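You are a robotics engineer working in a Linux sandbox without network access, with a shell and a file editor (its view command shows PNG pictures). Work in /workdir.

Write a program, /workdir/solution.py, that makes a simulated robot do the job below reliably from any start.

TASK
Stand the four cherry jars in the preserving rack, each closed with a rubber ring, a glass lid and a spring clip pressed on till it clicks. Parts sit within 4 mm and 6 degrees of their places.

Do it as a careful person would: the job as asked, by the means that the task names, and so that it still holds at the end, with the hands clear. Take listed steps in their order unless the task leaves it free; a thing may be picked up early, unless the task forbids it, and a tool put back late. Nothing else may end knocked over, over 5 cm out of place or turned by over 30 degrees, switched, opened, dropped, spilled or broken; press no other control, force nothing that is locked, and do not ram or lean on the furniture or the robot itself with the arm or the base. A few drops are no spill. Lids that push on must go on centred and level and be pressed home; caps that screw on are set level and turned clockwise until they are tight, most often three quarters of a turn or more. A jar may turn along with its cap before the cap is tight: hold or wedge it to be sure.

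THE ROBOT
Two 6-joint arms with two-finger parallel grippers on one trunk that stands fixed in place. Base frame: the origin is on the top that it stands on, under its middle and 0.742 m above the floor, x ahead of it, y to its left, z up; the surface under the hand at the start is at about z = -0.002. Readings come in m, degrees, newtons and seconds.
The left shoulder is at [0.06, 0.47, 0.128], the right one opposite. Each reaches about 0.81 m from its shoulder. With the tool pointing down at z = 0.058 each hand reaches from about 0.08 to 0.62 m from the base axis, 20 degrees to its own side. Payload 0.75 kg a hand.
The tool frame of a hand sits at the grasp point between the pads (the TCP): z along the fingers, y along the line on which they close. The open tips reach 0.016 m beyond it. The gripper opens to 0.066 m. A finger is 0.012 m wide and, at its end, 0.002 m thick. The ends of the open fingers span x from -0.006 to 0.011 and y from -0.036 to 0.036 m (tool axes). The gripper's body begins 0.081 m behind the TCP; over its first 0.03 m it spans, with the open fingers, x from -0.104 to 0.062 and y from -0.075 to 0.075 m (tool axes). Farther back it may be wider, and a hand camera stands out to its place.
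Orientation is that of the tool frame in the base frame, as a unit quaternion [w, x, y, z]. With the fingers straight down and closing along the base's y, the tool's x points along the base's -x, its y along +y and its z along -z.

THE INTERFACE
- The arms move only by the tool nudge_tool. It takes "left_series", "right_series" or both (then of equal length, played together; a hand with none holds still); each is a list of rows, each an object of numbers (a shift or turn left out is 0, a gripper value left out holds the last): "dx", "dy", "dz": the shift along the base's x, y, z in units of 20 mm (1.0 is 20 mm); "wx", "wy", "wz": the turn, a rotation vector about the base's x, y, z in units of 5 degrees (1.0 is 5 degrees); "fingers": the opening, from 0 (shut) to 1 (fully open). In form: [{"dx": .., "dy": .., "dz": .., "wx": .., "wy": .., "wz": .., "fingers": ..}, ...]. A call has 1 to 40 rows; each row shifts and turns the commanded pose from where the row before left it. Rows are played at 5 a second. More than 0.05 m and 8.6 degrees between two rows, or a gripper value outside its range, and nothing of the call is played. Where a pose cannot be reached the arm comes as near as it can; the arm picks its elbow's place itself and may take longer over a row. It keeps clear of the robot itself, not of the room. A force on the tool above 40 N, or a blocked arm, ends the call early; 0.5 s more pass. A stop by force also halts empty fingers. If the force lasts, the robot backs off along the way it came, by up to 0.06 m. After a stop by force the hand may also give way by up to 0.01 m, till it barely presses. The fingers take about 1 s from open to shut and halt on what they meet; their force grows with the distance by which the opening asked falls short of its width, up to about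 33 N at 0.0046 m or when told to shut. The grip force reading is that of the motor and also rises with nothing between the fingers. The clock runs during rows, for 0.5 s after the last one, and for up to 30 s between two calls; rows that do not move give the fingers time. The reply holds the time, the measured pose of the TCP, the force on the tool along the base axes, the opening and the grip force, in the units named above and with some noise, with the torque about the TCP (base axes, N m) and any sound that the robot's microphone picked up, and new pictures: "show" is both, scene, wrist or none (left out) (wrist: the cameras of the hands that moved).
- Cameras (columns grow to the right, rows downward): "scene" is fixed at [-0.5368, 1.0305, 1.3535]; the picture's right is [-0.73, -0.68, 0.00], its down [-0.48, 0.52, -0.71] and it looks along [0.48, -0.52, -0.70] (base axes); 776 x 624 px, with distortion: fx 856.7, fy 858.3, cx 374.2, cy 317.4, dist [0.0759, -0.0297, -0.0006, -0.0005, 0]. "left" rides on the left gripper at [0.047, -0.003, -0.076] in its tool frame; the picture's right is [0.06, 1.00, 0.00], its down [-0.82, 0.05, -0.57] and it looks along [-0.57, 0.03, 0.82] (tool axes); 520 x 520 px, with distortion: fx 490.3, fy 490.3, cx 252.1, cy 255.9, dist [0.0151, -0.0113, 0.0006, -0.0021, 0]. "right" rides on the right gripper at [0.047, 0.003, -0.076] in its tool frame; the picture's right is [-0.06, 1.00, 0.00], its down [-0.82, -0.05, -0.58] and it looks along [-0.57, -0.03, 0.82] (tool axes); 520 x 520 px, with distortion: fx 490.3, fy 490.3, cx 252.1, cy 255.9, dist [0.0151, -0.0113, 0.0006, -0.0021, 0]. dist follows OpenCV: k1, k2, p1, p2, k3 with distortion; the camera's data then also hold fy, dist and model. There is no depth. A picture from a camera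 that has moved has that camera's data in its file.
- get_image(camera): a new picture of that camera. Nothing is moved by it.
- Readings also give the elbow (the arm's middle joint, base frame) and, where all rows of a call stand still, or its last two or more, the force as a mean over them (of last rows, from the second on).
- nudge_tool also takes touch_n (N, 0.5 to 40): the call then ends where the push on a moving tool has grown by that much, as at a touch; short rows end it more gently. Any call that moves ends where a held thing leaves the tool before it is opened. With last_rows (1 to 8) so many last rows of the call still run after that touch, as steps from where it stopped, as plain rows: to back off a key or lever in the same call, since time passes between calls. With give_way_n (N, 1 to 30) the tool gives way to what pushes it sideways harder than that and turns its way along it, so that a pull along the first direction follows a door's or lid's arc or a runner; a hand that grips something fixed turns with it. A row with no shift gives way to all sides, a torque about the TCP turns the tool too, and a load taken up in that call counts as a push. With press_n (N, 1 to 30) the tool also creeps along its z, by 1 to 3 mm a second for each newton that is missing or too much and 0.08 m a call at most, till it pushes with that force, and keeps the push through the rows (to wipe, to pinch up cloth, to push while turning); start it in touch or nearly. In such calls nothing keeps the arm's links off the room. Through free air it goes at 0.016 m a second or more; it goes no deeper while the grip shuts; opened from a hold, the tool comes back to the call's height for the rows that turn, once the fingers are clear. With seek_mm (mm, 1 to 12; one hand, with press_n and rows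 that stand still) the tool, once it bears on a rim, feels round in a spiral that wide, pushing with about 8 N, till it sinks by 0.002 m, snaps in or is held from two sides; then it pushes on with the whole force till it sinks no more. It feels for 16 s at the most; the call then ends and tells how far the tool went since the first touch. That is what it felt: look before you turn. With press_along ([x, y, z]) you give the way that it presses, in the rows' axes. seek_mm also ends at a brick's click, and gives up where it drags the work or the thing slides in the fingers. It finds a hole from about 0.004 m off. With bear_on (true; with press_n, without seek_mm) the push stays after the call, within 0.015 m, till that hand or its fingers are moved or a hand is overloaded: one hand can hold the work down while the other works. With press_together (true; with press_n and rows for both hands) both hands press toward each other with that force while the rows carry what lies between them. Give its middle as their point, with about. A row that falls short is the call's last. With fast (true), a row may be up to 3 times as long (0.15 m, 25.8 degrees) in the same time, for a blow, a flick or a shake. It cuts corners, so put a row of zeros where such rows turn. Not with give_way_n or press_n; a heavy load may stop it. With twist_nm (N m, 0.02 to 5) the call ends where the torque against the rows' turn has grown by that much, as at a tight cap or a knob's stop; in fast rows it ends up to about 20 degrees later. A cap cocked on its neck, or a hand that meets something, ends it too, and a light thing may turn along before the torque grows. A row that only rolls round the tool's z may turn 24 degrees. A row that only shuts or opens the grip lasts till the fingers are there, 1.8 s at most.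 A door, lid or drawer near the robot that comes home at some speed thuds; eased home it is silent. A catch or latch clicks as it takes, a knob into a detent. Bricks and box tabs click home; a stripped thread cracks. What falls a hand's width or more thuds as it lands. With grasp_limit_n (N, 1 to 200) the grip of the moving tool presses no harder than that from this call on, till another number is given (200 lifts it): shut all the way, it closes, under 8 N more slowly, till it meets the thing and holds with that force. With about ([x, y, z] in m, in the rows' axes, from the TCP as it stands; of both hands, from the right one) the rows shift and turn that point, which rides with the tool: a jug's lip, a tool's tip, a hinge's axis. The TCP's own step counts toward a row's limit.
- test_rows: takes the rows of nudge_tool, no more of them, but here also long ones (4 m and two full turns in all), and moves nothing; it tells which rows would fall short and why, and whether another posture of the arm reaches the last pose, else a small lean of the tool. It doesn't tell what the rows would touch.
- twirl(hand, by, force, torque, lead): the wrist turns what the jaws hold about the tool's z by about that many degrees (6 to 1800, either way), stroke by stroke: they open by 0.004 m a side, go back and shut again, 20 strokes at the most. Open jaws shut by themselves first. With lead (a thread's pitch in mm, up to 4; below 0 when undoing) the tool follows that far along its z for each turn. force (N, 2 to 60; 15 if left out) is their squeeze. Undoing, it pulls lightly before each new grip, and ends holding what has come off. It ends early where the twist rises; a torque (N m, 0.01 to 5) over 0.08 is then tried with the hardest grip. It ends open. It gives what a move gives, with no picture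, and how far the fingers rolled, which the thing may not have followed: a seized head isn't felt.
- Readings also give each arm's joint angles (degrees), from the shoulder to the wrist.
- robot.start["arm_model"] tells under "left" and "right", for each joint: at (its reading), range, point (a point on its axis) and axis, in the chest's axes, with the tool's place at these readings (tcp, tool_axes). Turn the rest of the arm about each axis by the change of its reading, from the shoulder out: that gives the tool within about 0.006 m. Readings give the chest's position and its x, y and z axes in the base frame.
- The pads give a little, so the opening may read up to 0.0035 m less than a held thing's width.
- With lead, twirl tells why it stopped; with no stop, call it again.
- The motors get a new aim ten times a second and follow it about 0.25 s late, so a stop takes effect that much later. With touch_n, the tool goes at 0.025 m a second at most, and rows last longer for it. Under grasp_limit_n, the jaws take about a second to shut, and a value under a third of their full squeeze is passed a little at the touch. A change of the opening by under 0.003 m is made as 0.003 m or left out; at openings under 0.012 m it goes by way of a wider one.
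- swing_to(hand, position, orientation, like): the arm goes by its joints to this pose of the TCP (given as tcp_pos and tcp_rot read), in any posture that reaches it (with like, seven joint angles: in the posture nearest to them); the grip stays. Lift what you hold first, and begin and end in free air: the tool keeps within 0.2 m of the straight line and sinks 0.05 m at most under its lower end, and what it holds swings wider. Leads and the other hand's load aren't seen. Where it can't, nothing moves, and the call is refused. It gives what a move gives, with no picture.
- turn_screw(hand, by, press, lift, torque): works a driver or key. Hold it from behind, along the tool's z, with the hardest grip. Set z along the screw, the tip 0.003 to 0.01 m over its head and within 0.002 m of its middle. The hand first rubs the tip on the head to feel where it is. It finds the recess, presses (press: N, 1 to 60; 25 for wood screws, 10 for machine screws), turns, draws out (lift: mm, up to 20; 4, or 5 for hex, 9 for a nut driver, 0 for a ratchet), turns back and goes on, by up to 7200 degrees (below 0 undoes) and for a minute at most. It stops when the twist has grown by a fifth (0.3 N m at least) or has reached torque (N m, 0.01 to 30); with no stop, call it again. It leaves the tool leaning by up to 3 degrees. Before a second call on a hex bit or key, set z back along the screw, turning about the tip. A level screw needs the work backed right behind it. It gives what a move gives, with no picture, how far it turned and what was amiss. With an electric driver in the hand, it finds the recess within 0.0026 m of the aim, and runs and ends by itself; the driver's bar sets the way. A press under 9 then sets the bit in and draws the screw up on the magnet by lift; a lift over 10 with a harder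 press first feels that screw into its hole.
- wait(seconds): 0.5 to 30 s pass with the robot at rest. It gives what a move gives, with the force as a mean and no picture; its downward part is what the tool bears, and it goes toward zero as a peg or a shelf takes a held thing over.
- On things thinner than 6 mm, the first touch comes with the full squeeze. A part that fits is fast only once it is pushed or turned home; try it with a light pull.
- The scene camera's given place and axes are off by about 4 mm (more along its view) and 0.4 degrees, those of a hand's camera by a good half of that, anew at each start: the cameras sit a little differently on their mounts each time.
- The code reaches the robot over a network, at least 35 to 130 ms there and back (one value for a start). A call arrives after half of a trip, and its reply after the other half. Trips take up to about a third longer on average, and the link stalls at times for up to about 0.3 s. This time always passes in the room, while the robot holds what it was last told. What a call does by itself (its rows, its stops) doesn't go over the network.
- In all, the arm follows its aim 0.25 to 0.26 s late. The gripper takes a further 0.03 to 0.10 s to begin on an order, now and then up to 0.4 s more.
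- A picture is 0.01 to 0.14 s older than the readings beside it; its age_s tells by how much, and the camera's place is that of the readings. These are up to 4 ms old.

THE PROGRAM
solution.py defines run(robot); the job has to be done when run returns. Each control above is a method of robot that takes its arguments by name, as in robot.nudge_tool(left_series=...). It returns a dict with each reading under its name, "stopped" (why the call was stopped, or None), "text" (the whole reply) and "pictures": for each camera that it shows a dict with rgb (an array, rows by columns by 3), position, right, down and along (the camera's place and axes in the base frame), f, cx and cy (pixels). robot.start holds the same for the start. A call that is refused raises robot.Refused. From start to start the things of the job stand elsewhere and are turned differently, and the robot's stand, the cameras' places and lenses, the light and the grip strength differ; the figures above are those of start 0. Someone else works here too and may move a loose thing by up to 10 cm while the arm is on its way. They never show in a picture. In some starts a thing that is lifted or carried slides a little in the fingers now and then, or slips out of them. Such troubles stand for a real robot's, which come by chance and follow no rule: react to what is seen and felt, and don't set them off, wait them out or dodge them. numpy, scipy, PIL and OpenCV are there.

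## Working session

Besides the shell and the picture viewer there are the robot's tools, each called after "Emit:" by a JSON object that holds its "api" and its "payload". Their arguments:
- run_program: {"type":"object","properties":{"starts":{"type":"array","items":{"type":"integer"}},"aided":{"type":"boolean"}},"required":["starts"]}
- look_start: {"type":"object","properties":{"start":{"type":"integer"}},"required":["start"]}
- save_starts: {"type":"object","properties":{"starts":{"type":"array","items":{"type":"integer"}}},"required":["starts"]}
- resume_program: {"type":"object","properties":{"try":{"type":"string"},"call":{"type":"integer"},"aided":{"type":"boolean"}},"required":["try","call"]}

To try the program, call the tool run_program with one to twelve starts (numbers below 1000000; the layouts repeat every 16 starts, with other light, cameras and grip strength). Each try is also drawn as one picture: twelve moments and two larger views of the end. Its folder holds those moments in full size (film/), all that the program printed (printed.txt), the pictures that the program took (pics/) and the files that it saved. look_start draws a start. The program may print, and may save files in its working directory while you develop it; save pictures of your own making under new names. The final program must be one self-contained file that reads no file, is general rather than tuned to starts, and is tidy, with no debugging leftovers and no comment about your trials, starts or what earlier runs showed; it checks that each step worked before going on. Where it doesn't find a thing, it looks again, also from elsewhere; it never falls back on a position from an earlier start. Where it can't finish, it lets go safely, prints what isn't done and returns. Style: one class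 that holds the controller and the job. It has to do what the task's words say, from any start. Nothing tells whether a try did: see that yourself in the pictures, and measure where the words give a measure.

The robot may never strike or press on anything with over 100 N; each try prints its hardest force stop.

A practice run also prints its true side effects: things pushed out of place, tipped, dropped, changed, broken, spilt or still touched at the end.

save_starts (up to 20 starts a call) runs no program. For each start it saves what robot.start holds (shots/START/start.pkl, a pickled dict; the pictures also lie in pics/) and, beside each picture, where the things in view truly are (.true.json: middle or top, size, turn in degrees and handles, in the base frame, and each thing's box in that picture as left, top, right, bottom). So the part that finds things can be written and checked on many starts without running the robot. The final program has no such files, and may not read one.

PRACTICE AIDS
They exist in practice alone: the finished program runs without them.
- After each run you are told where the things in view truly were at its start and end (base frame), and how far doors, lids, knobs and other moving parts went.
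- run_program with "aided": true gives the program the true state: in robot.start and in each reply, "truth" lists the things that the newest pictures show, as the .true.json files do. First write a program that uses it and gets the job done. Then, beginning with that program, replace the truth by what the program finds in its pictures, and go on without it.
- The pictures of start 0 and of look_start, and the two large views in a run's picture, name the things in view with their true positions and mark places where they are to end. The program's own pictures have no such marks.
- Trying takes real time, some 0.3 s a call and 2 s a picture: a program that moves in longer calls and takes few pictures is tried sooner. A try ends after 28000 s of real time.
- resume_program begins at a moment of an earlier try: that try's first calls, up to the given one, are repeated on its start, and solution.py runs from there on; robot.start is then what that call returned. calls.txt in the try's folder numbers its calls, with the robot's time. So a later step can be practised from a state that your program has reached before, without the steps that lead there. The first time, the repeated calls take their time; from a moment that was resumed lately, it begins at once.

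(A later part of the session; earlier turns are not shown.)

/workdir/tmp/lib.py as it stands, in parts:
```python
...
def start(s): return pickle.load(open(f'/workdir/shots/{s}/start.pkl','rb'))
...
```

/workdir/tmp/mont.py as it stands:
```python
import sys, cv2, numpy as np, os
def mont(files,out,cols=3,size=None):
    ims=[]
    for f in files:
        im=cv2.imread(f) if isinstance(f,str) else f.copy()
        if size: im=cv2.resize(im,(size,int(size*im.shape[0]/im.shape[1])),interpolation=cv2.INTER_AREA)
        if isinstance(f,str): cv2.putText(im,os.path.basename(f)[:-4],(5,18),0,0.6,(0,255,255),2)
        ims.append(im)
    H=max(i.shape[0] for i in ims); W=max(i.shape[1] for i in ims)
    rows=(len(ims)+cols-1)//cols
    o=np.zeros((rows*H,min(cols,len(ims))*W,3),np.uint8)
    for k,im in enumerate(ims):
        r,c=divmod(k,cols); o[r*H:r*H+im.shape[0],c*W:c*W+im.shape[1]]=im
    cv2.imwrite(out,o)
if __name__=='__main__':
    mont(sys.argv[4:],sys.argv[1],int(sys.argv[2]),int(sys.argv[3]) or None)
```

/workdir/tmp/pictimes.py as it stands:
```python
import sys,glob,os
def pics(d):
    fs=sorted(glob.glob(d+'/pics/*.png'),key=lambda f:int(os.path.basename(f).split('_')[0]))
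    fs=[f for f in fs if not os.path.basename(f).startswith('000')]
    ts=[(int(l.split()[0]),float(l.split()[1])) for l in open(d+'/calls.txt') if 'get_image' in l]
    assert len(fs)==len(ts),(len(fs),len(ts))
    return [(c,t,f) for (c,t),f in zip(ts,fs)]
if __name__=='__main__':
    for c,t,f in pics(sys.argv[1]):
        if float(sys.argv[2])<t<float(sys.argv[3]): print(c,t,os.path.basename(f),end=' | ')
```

View /workdir/tmp/m.png

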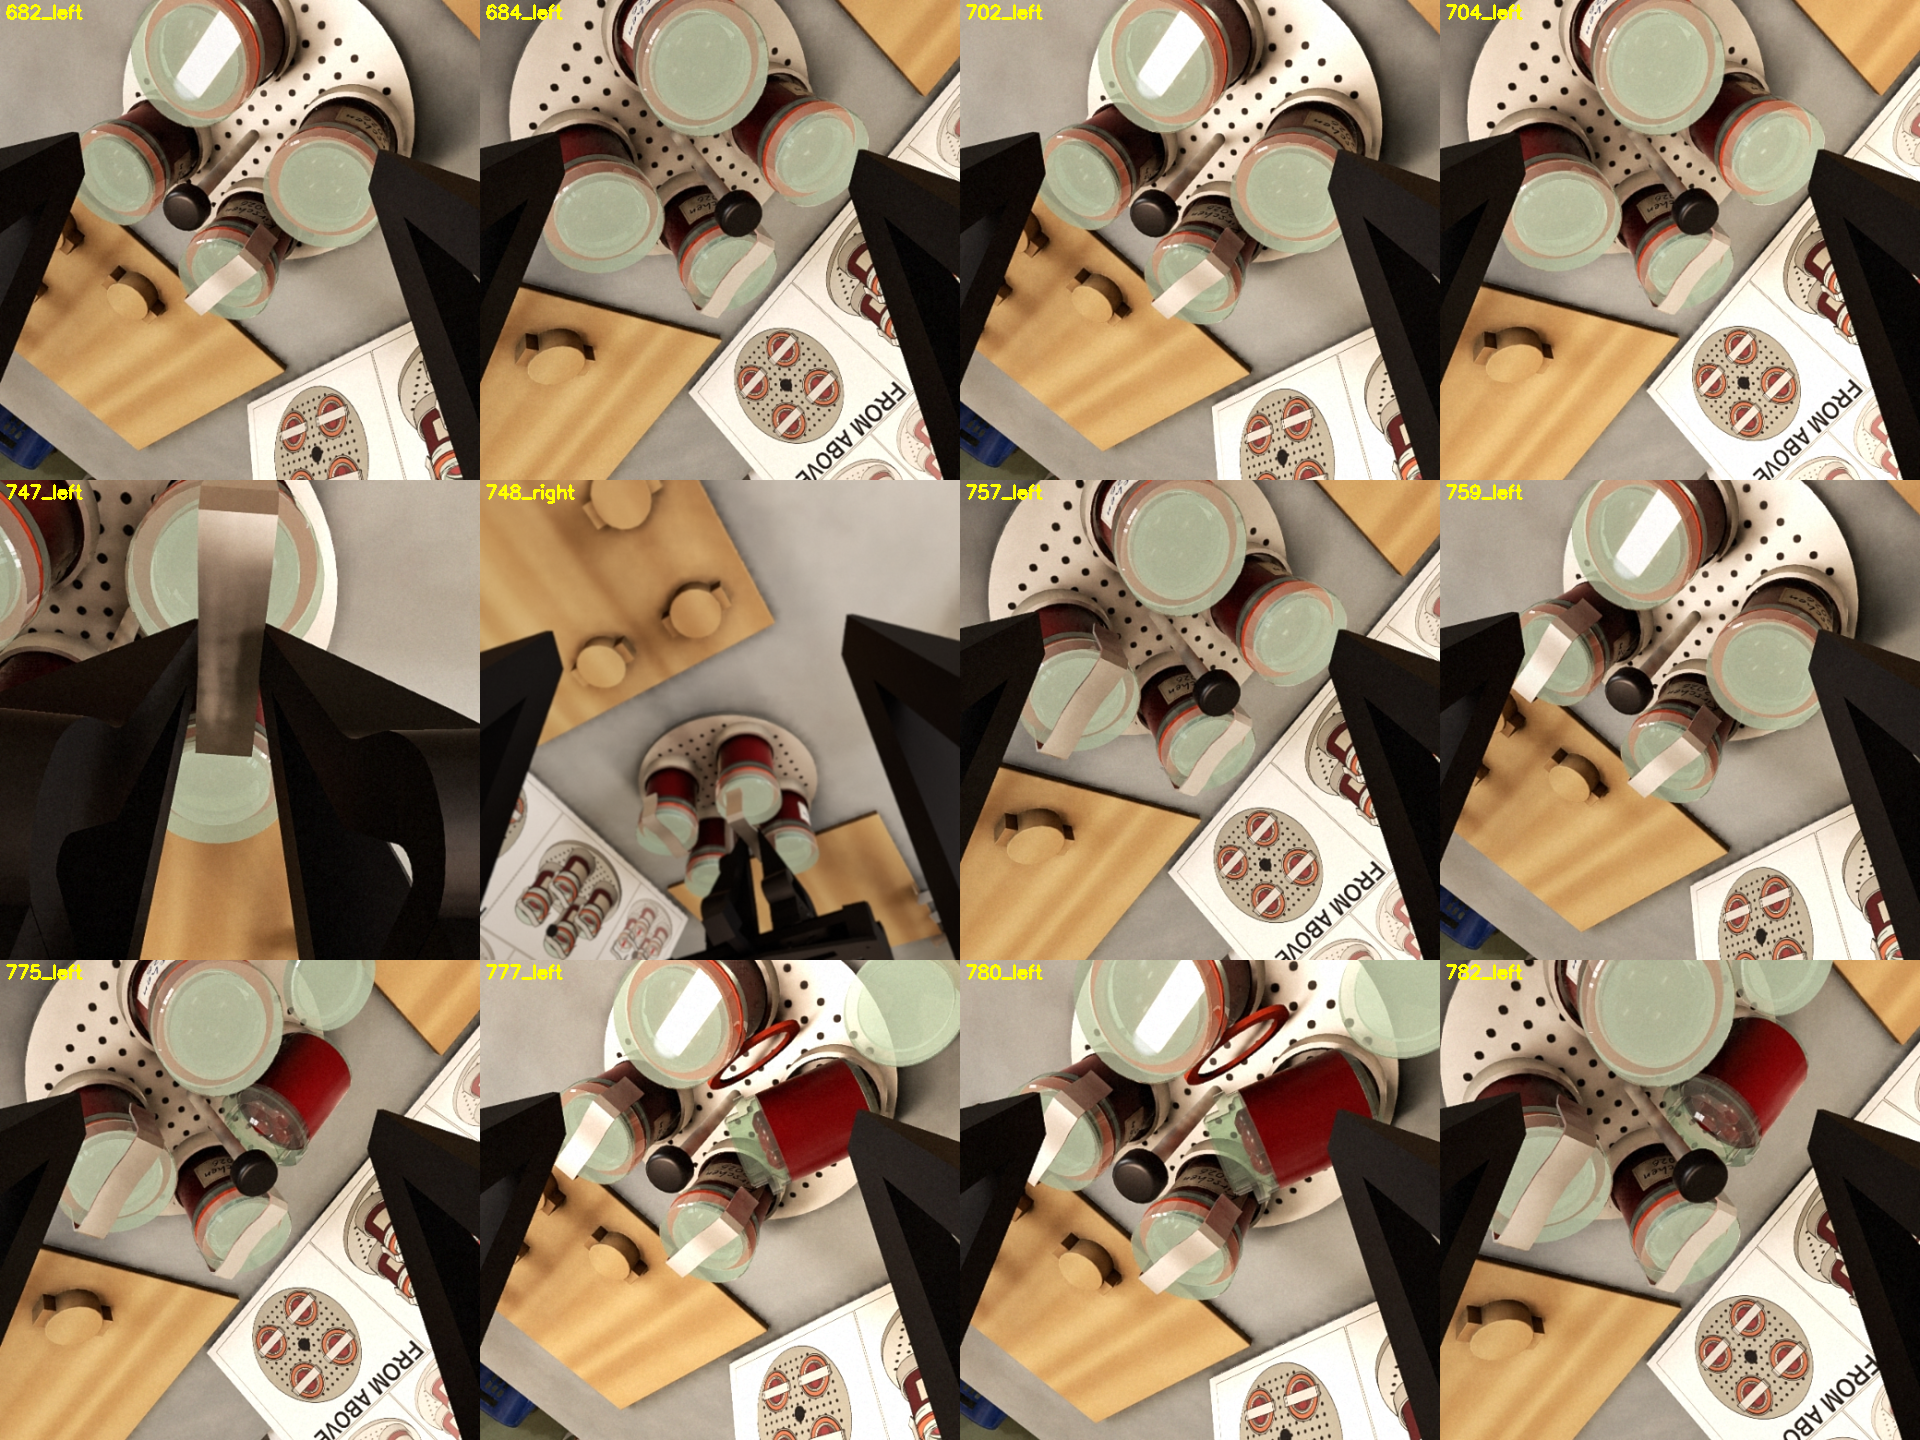

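```bash
cd /workdir && cmp solution.py tmp/final_a.py && cat > exp/probe.py <<'E'
def run(robot):
    print(robot.start["text"][:900])
    for camera in ("right", "left", "scene"):
        robot.get_image(camera=camera)
E
cp exp/probe.py solution.py; cat build.sh
```

```text
#!/bin/bash
# no arg: final build (note lines stripped); with arg: debug build
cd /workdir
if [ -n "$1" ]; then cat src/[a-y]_*.py exp/dbg.py "$1" > solution.py; else cat src/[a-z]_*.py | grep -v '^ *self\.note(' > solution.py; fi
python3 -m py_compile solution.py
```

Emit:
{"api": "resume_program", "payload": {"try": "036_start123468", "call": 710}}

```text
start 123468: the program ran to its end; ended at 1414 s after 3 calls; force stops 0; side effects: cherries clip4 is still touched; picture: runs/037_start123468/film.png
truly, at the start (base frame, m): preserving rack middle [0.333, 0.041, 0.057], turned -92.0 degrees; cherry jar middle [0.44, 0.206, 0.044], turned 26.0 degrees; rubber ring middle [0.25, -0.152, 0.025], turned -92.0 degrees; glass lid middle [0.47, -0.428, 0.01], turned -118.0 degrees; cherry jar middle [0.376, 0.294, 0.044], turned -82.0 degrees; rubber ring middle [0.247, -0.25, 0.025], turned -92.0 degrees; glass lid middle [0.353, -0.212, 0.014], turned 105.0 degrees; cherry jar middle [0.573, 0.429, 0.026], turned -95.0 degrees; rubber ring middle [0.244, -0.348, 0.025], turned -92.0 degrees; glass lid middle [0.44, -0.157, 0.014], turned -92.0 degrees; cherry jar middle [0.355, 0.21, 0.044], turned -92.0 degrees; rubber ring middle [0.345, -0.154, 0.025], turned -92.0 degrees; glass lid middle [0.431, -0.322, 0.014], turned 175.0 degrees; spring clip middle [0.257, 0.182, 0.015], turned 179.0 degrees; spring clip middle [0.191, 0.338, 0.012], turned 158.0 degrees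; spring clip middle [0.291, 0.317, 0.015], turned 74.0 degrees
truly, at the end (base frame, m): preserving rack middle [0.334, 0.041, 0.057], turned -92.0 degrees; cherry jar middle [0.288, 0.0, 0.044], turned 84.0 degrees; rubber ring middle [0.293, 0.086, 0.073], turned -75.0 degrees; glass lid middle [0.288, 0.0, 0.08], turned 1.0 degrees; cherry jar middle [0.378, 0.088, 0.087], turned -93.0 degrees; rubber ring middle [0.376, -0.003, 0.073], turned 9.0 degrees; glass lid middle [0.293, 0.085, 0.08], turned 58.0 degrees; cherry jar middle [0.293, 0.086, 0.044], turned -111.0 degrees; rubber ring middle [0.288, 0.0, 0.073], turned -50.0 degrees; glass lid middle [0.377, 0.103, 0.172], turned 19.0 degrees; cherry jar middle [0.376, -0.003, 0.044], turned -153.0 degrees; rubber ring middle [0.371, 0.093, 0.142], turned 76.0 degrees; glass lid middle [0.377, -0.003, 0.08], turned -127.0 degrees; spring clip middle [0.213, 0.43, 0.011], turned -106.0 degrees; spring clip middle [0.376, -0.003, 0.076], turned -92.0 degrees; spring clip middle [0.191, 0.338, 0.012], turned 158.0 degrees
time: 1413.3
left_tcp_pos: [0.2947, 0.0018, 0.1057]
left_tcp_rot: [0.011, -0.001, 1.0, 0.01]
left_contact_force: [0.9, 0.1, 9.9]
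left_moment: [0.11, 0.12, 0.01]
left_finger_gap: 0.0
left_finger_force: 25.8
left_joint angles: [64.0, 36.6, 0.0, 58.8, -1.7, 85.2, 64.2]
left_elbow: [0.1591, 0.2661, 0.333]
right_tcp_pos: [0.1946, -0.2267, 0.2869]
right_tcp_rot: [-0.003, -0.49, 0.871, -0.019]
right_contact_force: [1.6, 1.8, 0.4]
right_moment: [-0.06, 0.0, -0.03]
right_finger_gap: 0.0661
right_finger_force: 0.0
right_joint angles: [62.2, -13.5, 0.0, 93.3, -1.6, 101.7, 3.1]
right_elbow: [0.0539, -0.481, 0.434]
left joints allow a turn about the tool's z of: [240.0, -110.0]
chest position: [-0.0001, 0.0001, 0.128]
chest axes: [[1.0, 0.0, 0.0001], [0.0, 1.0, 0.0], [-0.0001, 0.0, 1.0]]
```

```bash
cd /workdir && ls runs/037_start123468/pics runs/037_start123468/film; P=runs/037_start123468/pics; python3 tmp/mont.py tmp/m.png 3 520 $(ls $P/*.png | tail -3)
```

```text
runs/037_start123468/film:
00_0s.png
01_49s.png
02_92s.png
03_155s.png
04_251s.png
05_360s.png
06_497s.png
07_686s.png
08_897s.png
09_1115s.png
10_1312s.png
11_1414s.png

runs/037_start123468/pics:
769_right.json
769_right.png
770_left.json
770_left.png
771_scene.json
771_scene.png
```

View /workdir/tmp/m.png

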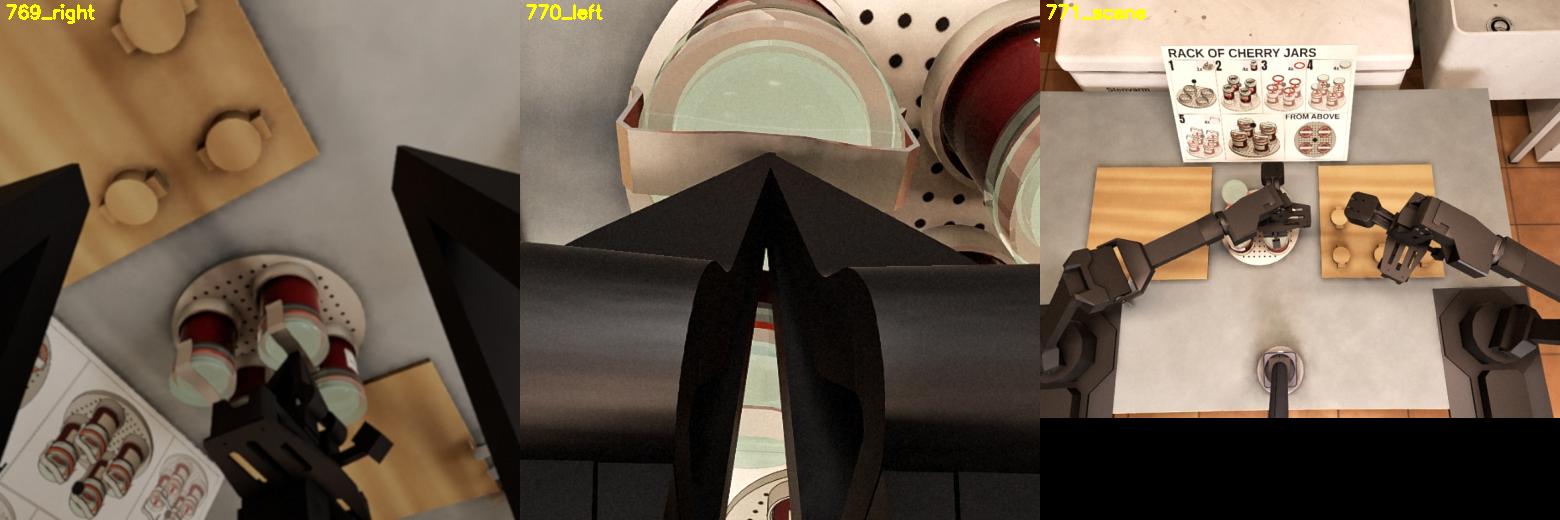

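Emit:
{"api": "resume_program", "payload": {"try": "036_start123468", "call": 709}}

```text
start 123468: the program ran to its end; ended at 1413 s after 3 calls; force stops 0; side effects: cherries clip4 is still touched; picture: runs/038_start123468/film.png
truly, at the start (base frame, m): preserving rack middle [0.333, 0.041, 0.057], turned -92.0 degrees; cherry jar middle [0.44, 0.206, 0.044], turned 26.0 degrees; rubber ring middle [0.25, -0.152, 0.025], turned -92.0 degrees; glass lid middle [0.47, -0.428, 0.01], turned -118.0 degrees; cherry jar middle [0.376, 0.294, 0.044], turned -82.0 degrees; rubber ring middle [0.247, -0.25, 0.025], turned -92.0 degrees; glass lid middle [0.353, -0.212, 0.014], turned 105.0 degrees; cherry jar middle [0.573, 0.429, 0.026], turned -95.0 degrees; rubber ring middle [0.244, -0.348, 0.025], turned -92.0 degrees; glass lid middle [0.44, -0.157, 0.014], turned -92.0 degrees; cherry jar middle [0.355, 0.21, 0.044], turned -92.0 degrees; rubber ring middle [0.345, -0.154, 0.025], turned -92.0 degrees; glass lid middle [0.431, -0.322, 0.014], turned 175.0 degrees; spring clip middle [0.257, 0.182, 0.015], turned 179.0 degrees; spring clip middle [0.191, 0.338, 0.012], turned 158.0 degrees; spring clip middle [0.291, 0.317, 0.015], turned 74.0 degrees
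truly, at the end (base frame, m): preserving rack middle [0.334, 0.041, 0.057], turned -92.0 degrees; cherry jar middle [0.288, 0.0, 0.044], turned 84.0 degrees; rubber ring middle [0.293, 0.086, 0.073], turned -75.0 degrees; glass lid middle [0.288, 0.0, 0.08], turned 1.0 degrees; cherry jar middle [0.377, 0.081, 0.044], turned 172.0 degrees; rubber ring middle [0.376, -0.003, 0.073], turned 9.0 degrees; glass lid middle [0.293, 0.085, 0.08], turned 58.0 degrees; cherry jar middle [0.293, 0.086, 0.044], turned -111.0 degrees; rubber ring middle [0.288, 0.0, 0.073], turned -50.0 degrees; glass lid middle [0.378, 0.081, 0.08], turned -63.0 degrees; cherry jar middle [0.376, -0.002, 0.044], turned -153.0 degrees; glass lid middle [0.377, -0.003, 0.08], turned -127.0 degrees; spring clip middle [0.213, 0.43, 0.011], turned -106.0 degrees; spring clip middle [0.376, -0.002, 0.076], turned -92.0 degrees; spring clip middle [0.191, 0.338, 0.012], turned 158.0 degrees; spring clip middle [0.287, -0.001, 0.077], turned 89.0 degrees
time: 1412.4
left_tcp_pos: [0.2949, 0.0018, 0.1056]
left_tcp_rot: [0.012, -0.002, 1.0, 0.01]
left_contact_force: [3.1, -4.5, 8.4]
left_moment: [0.11, 0.14, 0.0]
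left_finger_gap: 0.0
left_finger_force: 25.8
left_joint angles: [64.0, 36.6, 0.0, 58.7, -1.7, 85.2, 64.4]
left_elbow: [0.1591, 0.2661, 0.333]
right_tcp_pos: [0.1946, -0.2267, 0.2869]
right_tcp_rot: [-0.003, -0.49, 0.871, -0.019]
right_contact_force: [1.6, 1.8, 0.4]
right_moment: [-0.06, 0.0, -0.03]
right_finger_gap: 0.0661
right_finger_force: 0.0
right_joint angles: [62.2, -13.5, 0.0, 93.3, -1.6, 101.7, 3.1]
right_elbow: [0.0539, -0.481, 0.434]
left joints allow a turn about the tool's z of: [240.0, -110.0]
chest position: [-0.0001, 0.0001, 0.128]
chest axes: [[1.0, 0.0, 0.0001], [0.0, 1.0, 0.0], [-0.0001, 0.0, 1.0]]
```

```bash
cd /workdir && ./build.sh && cmp solution.py tmp/final_a.py && cp -r src src_036
cat mkres.py; cat exp/k8.py; cat exp/dbg.py; cat tmp/lib.py; cat tmp/sub.py; ls src
```

```text
# usage: mkres.py RUN VIEW exp/file.py  -> builds solution.py with resumed(robot) holding the state at that view
import sys,pickle,base64,subprocess
run,n,f=sys.argv[1:]; d=f'/workdir/runs/{run}'
m=pickle.load(open(d+'/views.pkl','rb'))[int(n)]; arms,_=pickle.load(open(d+'/cal.pkl','rb')); m.truth=None
b=base64.b64encode(pickle.dumps((arms,m))).decode()
open('/workdir/exp/_r.py','w').write('''
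import base64
def resumed(robot):
    s=Dbg(robot); s.state=robot.wait(seconds=0.5); arms,m=pickle.loads(base64.b64decode("%s"))
    s.rack,s.card=m.rack,m.card; K={k.name:k for k in KINDS}
    s.parts=[Record(kind=K[n],pose=T,rank=apart(T,s.rack),hemmed=False) for n,T in m.parts]
    for k,ps_ in zip(s.stacks,m.stacks): k.parts=[p for T in ps_ for p in s.parts if np.array_equal(p.pose,T)]; k.clicked=len(k.parts)==4
    s.stands=[Record(kind=STAND,pose=pose(p.pose[:3,3])) for p in s.loose(RING)]; s.surveys=1; s.astray=False
    for h,a in s.arms.items():
        a.__dict__.update(arms[h].__dict__); a.command=lead_pose(a,s.joints(h),a.sense); a.parked=h!=m.hand
    pickle.dump((arms,s.rack),open('cal.pkl','wb'))
    return s
'''%b+open(f).read())
subprocess.run(['/workdir/build.sh','exp/_r.py']); print('call',m.call,m.tag)
LIMIT=9999; TROUBLES=6
def run(robot):
    watchdog(3000); s=resumed(robot); s.calibrate=lambda:None; s.surveys=3
    try: s.work()
    except Exception: traceback.print_exc(file=sys.stdout)
    s.dump()
def misplacement(kind, frame, seat):
    turn = min(length(turn_between(seat @ way, frame)) for way in kind.turns) if kind is CLIP else 0
    return apart(frame, seat) * 1000, (frame - seat)[2, 3] * 1000, max(turn, angle(frame[:3, 2], UP))
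import os, sys, time, pickle, threading, traceback
np.set_printoptions(precision=4, suppress=True, linewidth=160)
def watchdog(sec):
    def die():
        print('WATCHDOG',flush=True); os._exit(1)
    t=threading.Timer(sec,die); t.daemon=True; t.start()
def ps(T): return '(%.1f %.1f %.1f'%tuple(T[:3,3]*1000)+' t%.1f'%angle(T[:3,2],UP)+' y%.0f)'%np.degrees(np.arctan2(T[1,0],T[0,0]))
def fmt(v):
    if isinstance(v,(int,bool,str)): return str(v)
    v=np.asarray(v,float)
    return ps(v) if v.ndim==2 else '%.2f'%v if v.ndim==0 else '['+' '.join(('%.1f'%a).replace('-0.0','0').replace('0.0','0') if abs(a)<0.05 else '%.1f'%a for a in v)+']'
class Counted:
    def __init__(s,r): s.r=r; s.n=0; s.start=r.start; s.Refused=r.Refused; s.truth=[]; s.last=None
    def __getattr__(s,k):
        def f(**a):
            s.n+=1; o=getattr(s.r,k)(**a)
            if k=='get_image': s.truth=(o.get('truth') or [])+(s.truth if s.last==k else [])
            s.last=k
            return o
        return f
class Dbg(Preserver):
    def __init__(s,robot): s.metas=[]; s.plays=[]; s.troubles=0; s.fresh=False; s.seen=[]; super().__init__(Counted(robot))
    def log(s,*a):
        with open('log.txt','a') as f: print('%4.0f'%s.state['time'],'c%d v%d'%(s.robot.n,len(s.metas)),*a,file=f)
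    def true(s,name,T):
        c=[t for t in s.robot.truth if t['name'].endswith(name)]
        if not c: return ''
        t=min(c,key=lambda t:length(T[:3,3]-t['centre']))
        return 'TRUE d%s t%d y%d'%(fmt((T[:3,3]-t['centre'])*1000),t['tilt'],t['yaw'])
    def note(s,*a,**k): s.log(*a,*['%s=%s'%(n,fmt(v)) for n,v in k.items()],s.true(a[1],k['frame']) if a[0] in('locate','sits','held') else '')
    def look(s,hand):
        v=super().look(hand); arm=s.arms[hand]
        d={k:getattr(v,k) for k in ('lens','pose','reported','joints','hand','tool','gap')}
        s.metas.append(Record(tag=sys._getframe(1).f_code.co_name+'/'+sys._getframe(2).f_code.co_name,rack=s.rack,card=s.card,truth=s.robot.truth,call=s.robot.n,
            held=(arm.part.kind.name,arm.held) if arm.part else None,parts=[(p.kind.name,p.pose) for p in s.parts],stacks=[[p.pose for p in k.parts] for k in s.stacks],**d))
        if len(s.metas)%10==0: s.dump()
        return v
    def dump(s): pickle.dump(s.metas,open('views.pkl','wb')); pickle.dump(s.plays,open('plays.pkl','wb'))
    def follow(s,hand,path):
        q0=s.joints(hand); super().follow(hand,path); a=s.arms[hand]
        s.plays.append(Record(hand=hand,before=q0,wanted=path[-1],joints=s.joints(hand),command=joints_for(a,a.command),sense=a.sense,load=a.load,trim=a.trim.copy(),call=s.robot.n,
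            force=s.state[hand+'_contact_force'],tag='/'.join(sys._getframe(k).f_code.co_name for k in (1,2,3))))
    def play(s,hand,rows,**o):
        try: super().play(hand,rows,**o)
        finally:
            extra=[l for l in s.state['text'].split('\n') if not l.startswith(('left_','right_','chest','time','left joints allow','right joints allow','stops so far'))]
            if extra: s.log('  TEXT',hand,sys._getframe(3).f_code.co_name,sys._getframe(4).f_code.co_name,ps(s.tool(hand)),extra)
    def creep(s,hand,goal,*a):
        n=s.robot.n; r=super().creep(hand,goal,*a); s.log('  creep',sys._getframe(1).f_code.co_name,s.robot.n-n,fmt(difference(goal,s.tool(hand))[:3]),'F',fmt(s.state[hand+'_contact_force'])); return r
    def fingers(s,hand,gap,*a):
        T=s.tool(hand); super().fingers(hand,gap,*a); n=sys._getframe(1).f_code.co_name
        if n=='let_go' or gap==0: s.log('  fingers',n,'%.1f'%(s.gap(hand)*1000),s.state[hand+'_finger_force'],fmt(difference(T,s.tool(hand))[:3]))
    def fit_errors(s,sightings):
        r=super().fit_errors(sightings); s.log('cal',len(sightings),r,ps(s.rack))
        pickle.dump(({h:Record(**{k:getattr(a,k) for k in('shoulder','links','crank','limits','errors')}) for h,a in s.arms.items()},s.rack),open('cal.pkl','wb')); return r
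    def attempt(s,step,*a):
        if (s.state['time']>LIMIT or s.troubles>=TROUBLES) and step.__name__ !='park' and not(step.__name__=='recover' and s.fresh): return False
        ok=super().attempt(step,*a); s.troubles+=not ok; s.fresh=not ok; return ok
TROUBLES=99
import glob,pickle,sys,os,json,time
exec(''.join(open(f).read() for f in sorted(glob.glob('/workdir/src/[a-y]_*.py'))))
sys.path.insert(0,'/workdir/tmp')
from mont import mont
np.set_printoptions(precision=4, suppress=True, linewidth=170)
def views(run): return [pickle.load(open(f,'rb')) for f in sorted(glob.glob(f'/workdir/runs/{run}/views/*.pkl'))]
def view(run,n): return pickle.load(open(f'/workdir/runs/{run}/views/{n:03d}.pkl','rb'))
def start(s): return pickle.load(open(f'/workdir/shots/{s}/start.pkl','rb'))
def bgr(v): return np.ascontiguousarray(v.rgb[:,:,::-1])
def prep(v):
    if not hasattr(v,'tree'): find_edges(v)
    return v
def draw(v,outline,T,im=None,col=(0,255,255),k=1):
    im=bgr(v) if im is None else im
    p,_=outline(apply(inverse(T),v.pose[:3,3]))
    for q in project(v,apply(T,p)):
        if abs(q).max()<3000: cv2.circle(im,tuple(int(a) for a in ((q+0.5)*k-0.5)*16),16,col,-1,cv2.LINE_AA,4)
    return im
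def ps(T): return ' '.join('%6.1f'%a for a in np.r_[T[:3,3]*1000,np.degrees(T[:2,2])])+' yaw %.1f'%np.degrees(np.arctan2(T[1,0],T[0,0]))
def V(run,idx=None):
    d=f'/workdir/runs/{run}'; P=[f for f in glob.glob(d+'/pics/*.png') if 'scene' not in f and int(os.path.basename(f).split('_')[0])>0]
    P.sort(key=lambda f:int(os.path.basename(f).split('_')[0])); M=sorted(glob.glob(d+'/views/*.pkl')); out=[]
    M=[pickle.load(open(m,'rb')) for m in M] if M else pickle.load(open(d+'/views.pkl','rb'))
    if len(P)==len(M)+1: P=P[1:]
    if len(P)!=len(M): print('count mismatch',len(P),len(M))
    arms,rack=pickle.load(open(d+'/cal.pkl','rb')) if os.path.exists(d+'/cal.pkl') else (None,None)
    for i in (range(len(M)) if idx is None else idx):
        v=M[i]; j=json.load(open(P[i][:-3]+'json')); j['rgb']=cv2.imread(P[i])[:,:,::-1]; v.rgb=make_view(j).rgb; v.n=i
        if arms: v.pose=true_camera(arms[v.hand],v.joints,v.reported); v.tool=true_tool(arms[v.hand],v.joints); v.rack0=rack
        v.jars=np.array([k[0][:3,3] for k in getattr(v,"stacks",[]) if k]).reshape(-1,3); find_edges(v); out.append(v)
    return out
def truths(s):
    T={}
    for f in glob.glob(f'/workdir/shots/{s%16}/pics/*.true.json'):
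        for t in json.load(open(f))['things']: T[(t['name'],tuple(t['centre']))]=t
    return list(T.values())
KN={k.name:k for k in KINDS}
def show(items,cols=4,size=450,overlay=True,out='m.png'):
    ims=[]
    for run,idx in items:
        for x in V(run,idx):
            im=np.uint8(255*(bgr(x)/255.)**0.8)
            if overlay and x.held: draw(x,KN[x.held[0]].outline,x.tool@x.held[1],im)
            cv2.putText(im,'%s v%d %s'%(run[4:],x.n,x.tag),(5,510),0,0.6,(0,255,0),2); ims.append(im)
    mont(ims,out,cols,size)
def offline(run,n):
    """A Preserver with the state at view n (no robot)."""
    d=f'/workdir/runs/{run}'; m=pickle.load(open(d+'/views.pkl','rb'))[n]; arms,_=pickle.load(open(d+'/cal.pkl','rb'))
    s=Preserver(Record(start=start(int(run.split('start')[1])%16))); s.note=lambda *a,**k:print(*a,{n:np.round(v,2) if np.ndim(v)<2 else ps(v) for n,v in k.items()})
    s.rack,s.card=m.rack,m.card
    s.parts=[Record(kind=KN[n],pose=T,rank=apart(T,s.rack),hemmed=False) for n,T in m.parts]
    for k,ps_ in zip(s.stacks,m.stacks): k.parts=[p for T in ps_ for p in s.parts if np.array_equal(p.pose,T)]
    for h,a in s.arms.items(): a.__dict__.update(arms[h].__dict__)
    return s,m
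def misplacement(kind, frame, seat):
    turn = min(length(turn_between(seat @ way, frame)) for way in kind.turns) if kind is CLIP else 0
    return apart(frame, seat) * 1000, (frame - seat)[2, 3] * 1000, max(turn, angle(frame[:3, 2], UP))
class F:
    def __init__(s,f): s.f='/workdir/src/'+f; s.s=open(s.f).read()
    def __enter__(s): return s
    def __exit__(s,e,*a):
        if e is None: open(s.f,'w').write(s.s)
    def sub(s,a,b):
        assert s.s.count(a)==1,(s.s.count(a),a); s.s=s.s.replace(a,b)
    def all(s,a,b):
        assert a in s.s,a; s.s=s.s.replace(a,b)
    def cut(s,a,b,new):
        i=s.s.index(a); j=s.s.index(b,i+1) if b else len(s.s); s.s=s.s[:i]+new+s.s[j:]
a_geom.py
b_view.py
c_fit.py
e_room.py
f_parts.py
m_ctl.py
z_run.py
```

```bash
cd /workdir && python3 tmp/pictimes.py runs/036_start123468 1455 2350 | sed 's/.png//g; s/_left/L/g; s/_right/R/g' | tr '|' '\n' | awk '{printf "%s:%d:%s ", $1,$2,$3}'
```

```text
742:1462:800L 744:1466:802L 746:1469:804L 748:1472:806L 750:1475:808L 752:1479:810L 754:1483:812L 756:1487:814L 758:1490:816L 760:1495:818L 762:1499:820L 765:1504:823L 768:1507:826R 770:1511:828R 772:1514:830R 774:1517:832R 776:1520:834R 778:1524:836R 780:1528:838R 782:1532:841R 784:1535:843R 786:1541:845R 788:1545:847R 791:1550:850R 794:1575:853L 796:1578:855L 799:1589:858L 811:1609:870L 812:1609:871R 819:1621:879L 821:1625:881L 824:1628:884L 826:1632:886L 831:1637:891L 833:1640:893L 836:1644:896L 838:1647:898L 844:1663:904L 846:1671:906L 848:1674:908L 850:1677:910L 852:1681:912L 854:1685:914L 856:1688:916L 858:1692:918L 860:1696:920L 862:1701:923L 864:1704:925L 867:1709:928L 870:1718:931R 872:1726:933R 874:1729:935R 876:1733:937R 878:1736:939R 880:1740:941R 882:1743:943R 884:1747:945R 886:1751:947R 888:1757:949R 890:1761:951R 893:1766:954R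 896:1801:958L 898:1804:960L 901:1820:963L 914:1839:976L 915:1839:977R 921:1851:983L 923:1855:985L 928:1869:990L 930:1875:992L 932:1878:994L 934:1881:996L 936:1884:998L 938:1888:1000L 940:1892:1003L 942:1896:1005L 944:1899:1007L 946:1904:1009L 948:1908:1011L 951:1913:1014L 954:1919:1017R 956:1925:1019R 958:1928:1021R 960:1931:1023R 962:1935:1025R 964:1939:1027R 966:1942:1029R 968:1946:1031R 970:1950:1033R 972:1956:1035R 974:1959:1037R 977:1965:1040R 980:1999:1044L 982:2003:1046L 985:2011:1049L 995:2030:1059L 996:2031:1060R 1007:2049:1071L 1009:2052:1073L 1012:2059:1076L 1014:2065:1078L 1017:2087:1081L 1027:2106:1092L 1028:2106:1093R 1034:2118:1099L 1036:2123:1101L 1039:2147:1104L 1049:2163:1114L 1050:2163:1115R 1057:2179:1122L 1059:2184:1124L 1062:2195:1127L 1073:2215:1138L 1074:2215:1139R 1085:2230:1151L 1087:2234:1153L 1090:2238:1156L 1092:2241:1158L 1097:2247:1163L 1099:2251:1165L 1102:2255:1168L 1104:2259:1170L 1107:2282:1173L 1119:2302:1185L 1120:2302:1186R 1130:2316:1196L 1132:2320:1198L 1135:2323:1201L 1137:2327:1203L 1142:2332:1208L 1144:2336:1211L 1147:2340:1214L 1149:2343:1216L :0: 
```

```bash
cd /workdir && P=runs/036_start123468/pics; python3 tmp/mont.py tmp/m.png 5 380 $P/{792,853,870,879,891,896,958,976,983,1044,1059,1071,1122,1151}_left.png $(ls $P/*.png | sort -t/ -k4 -n | tail -1)
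```

```text
(no output)
```

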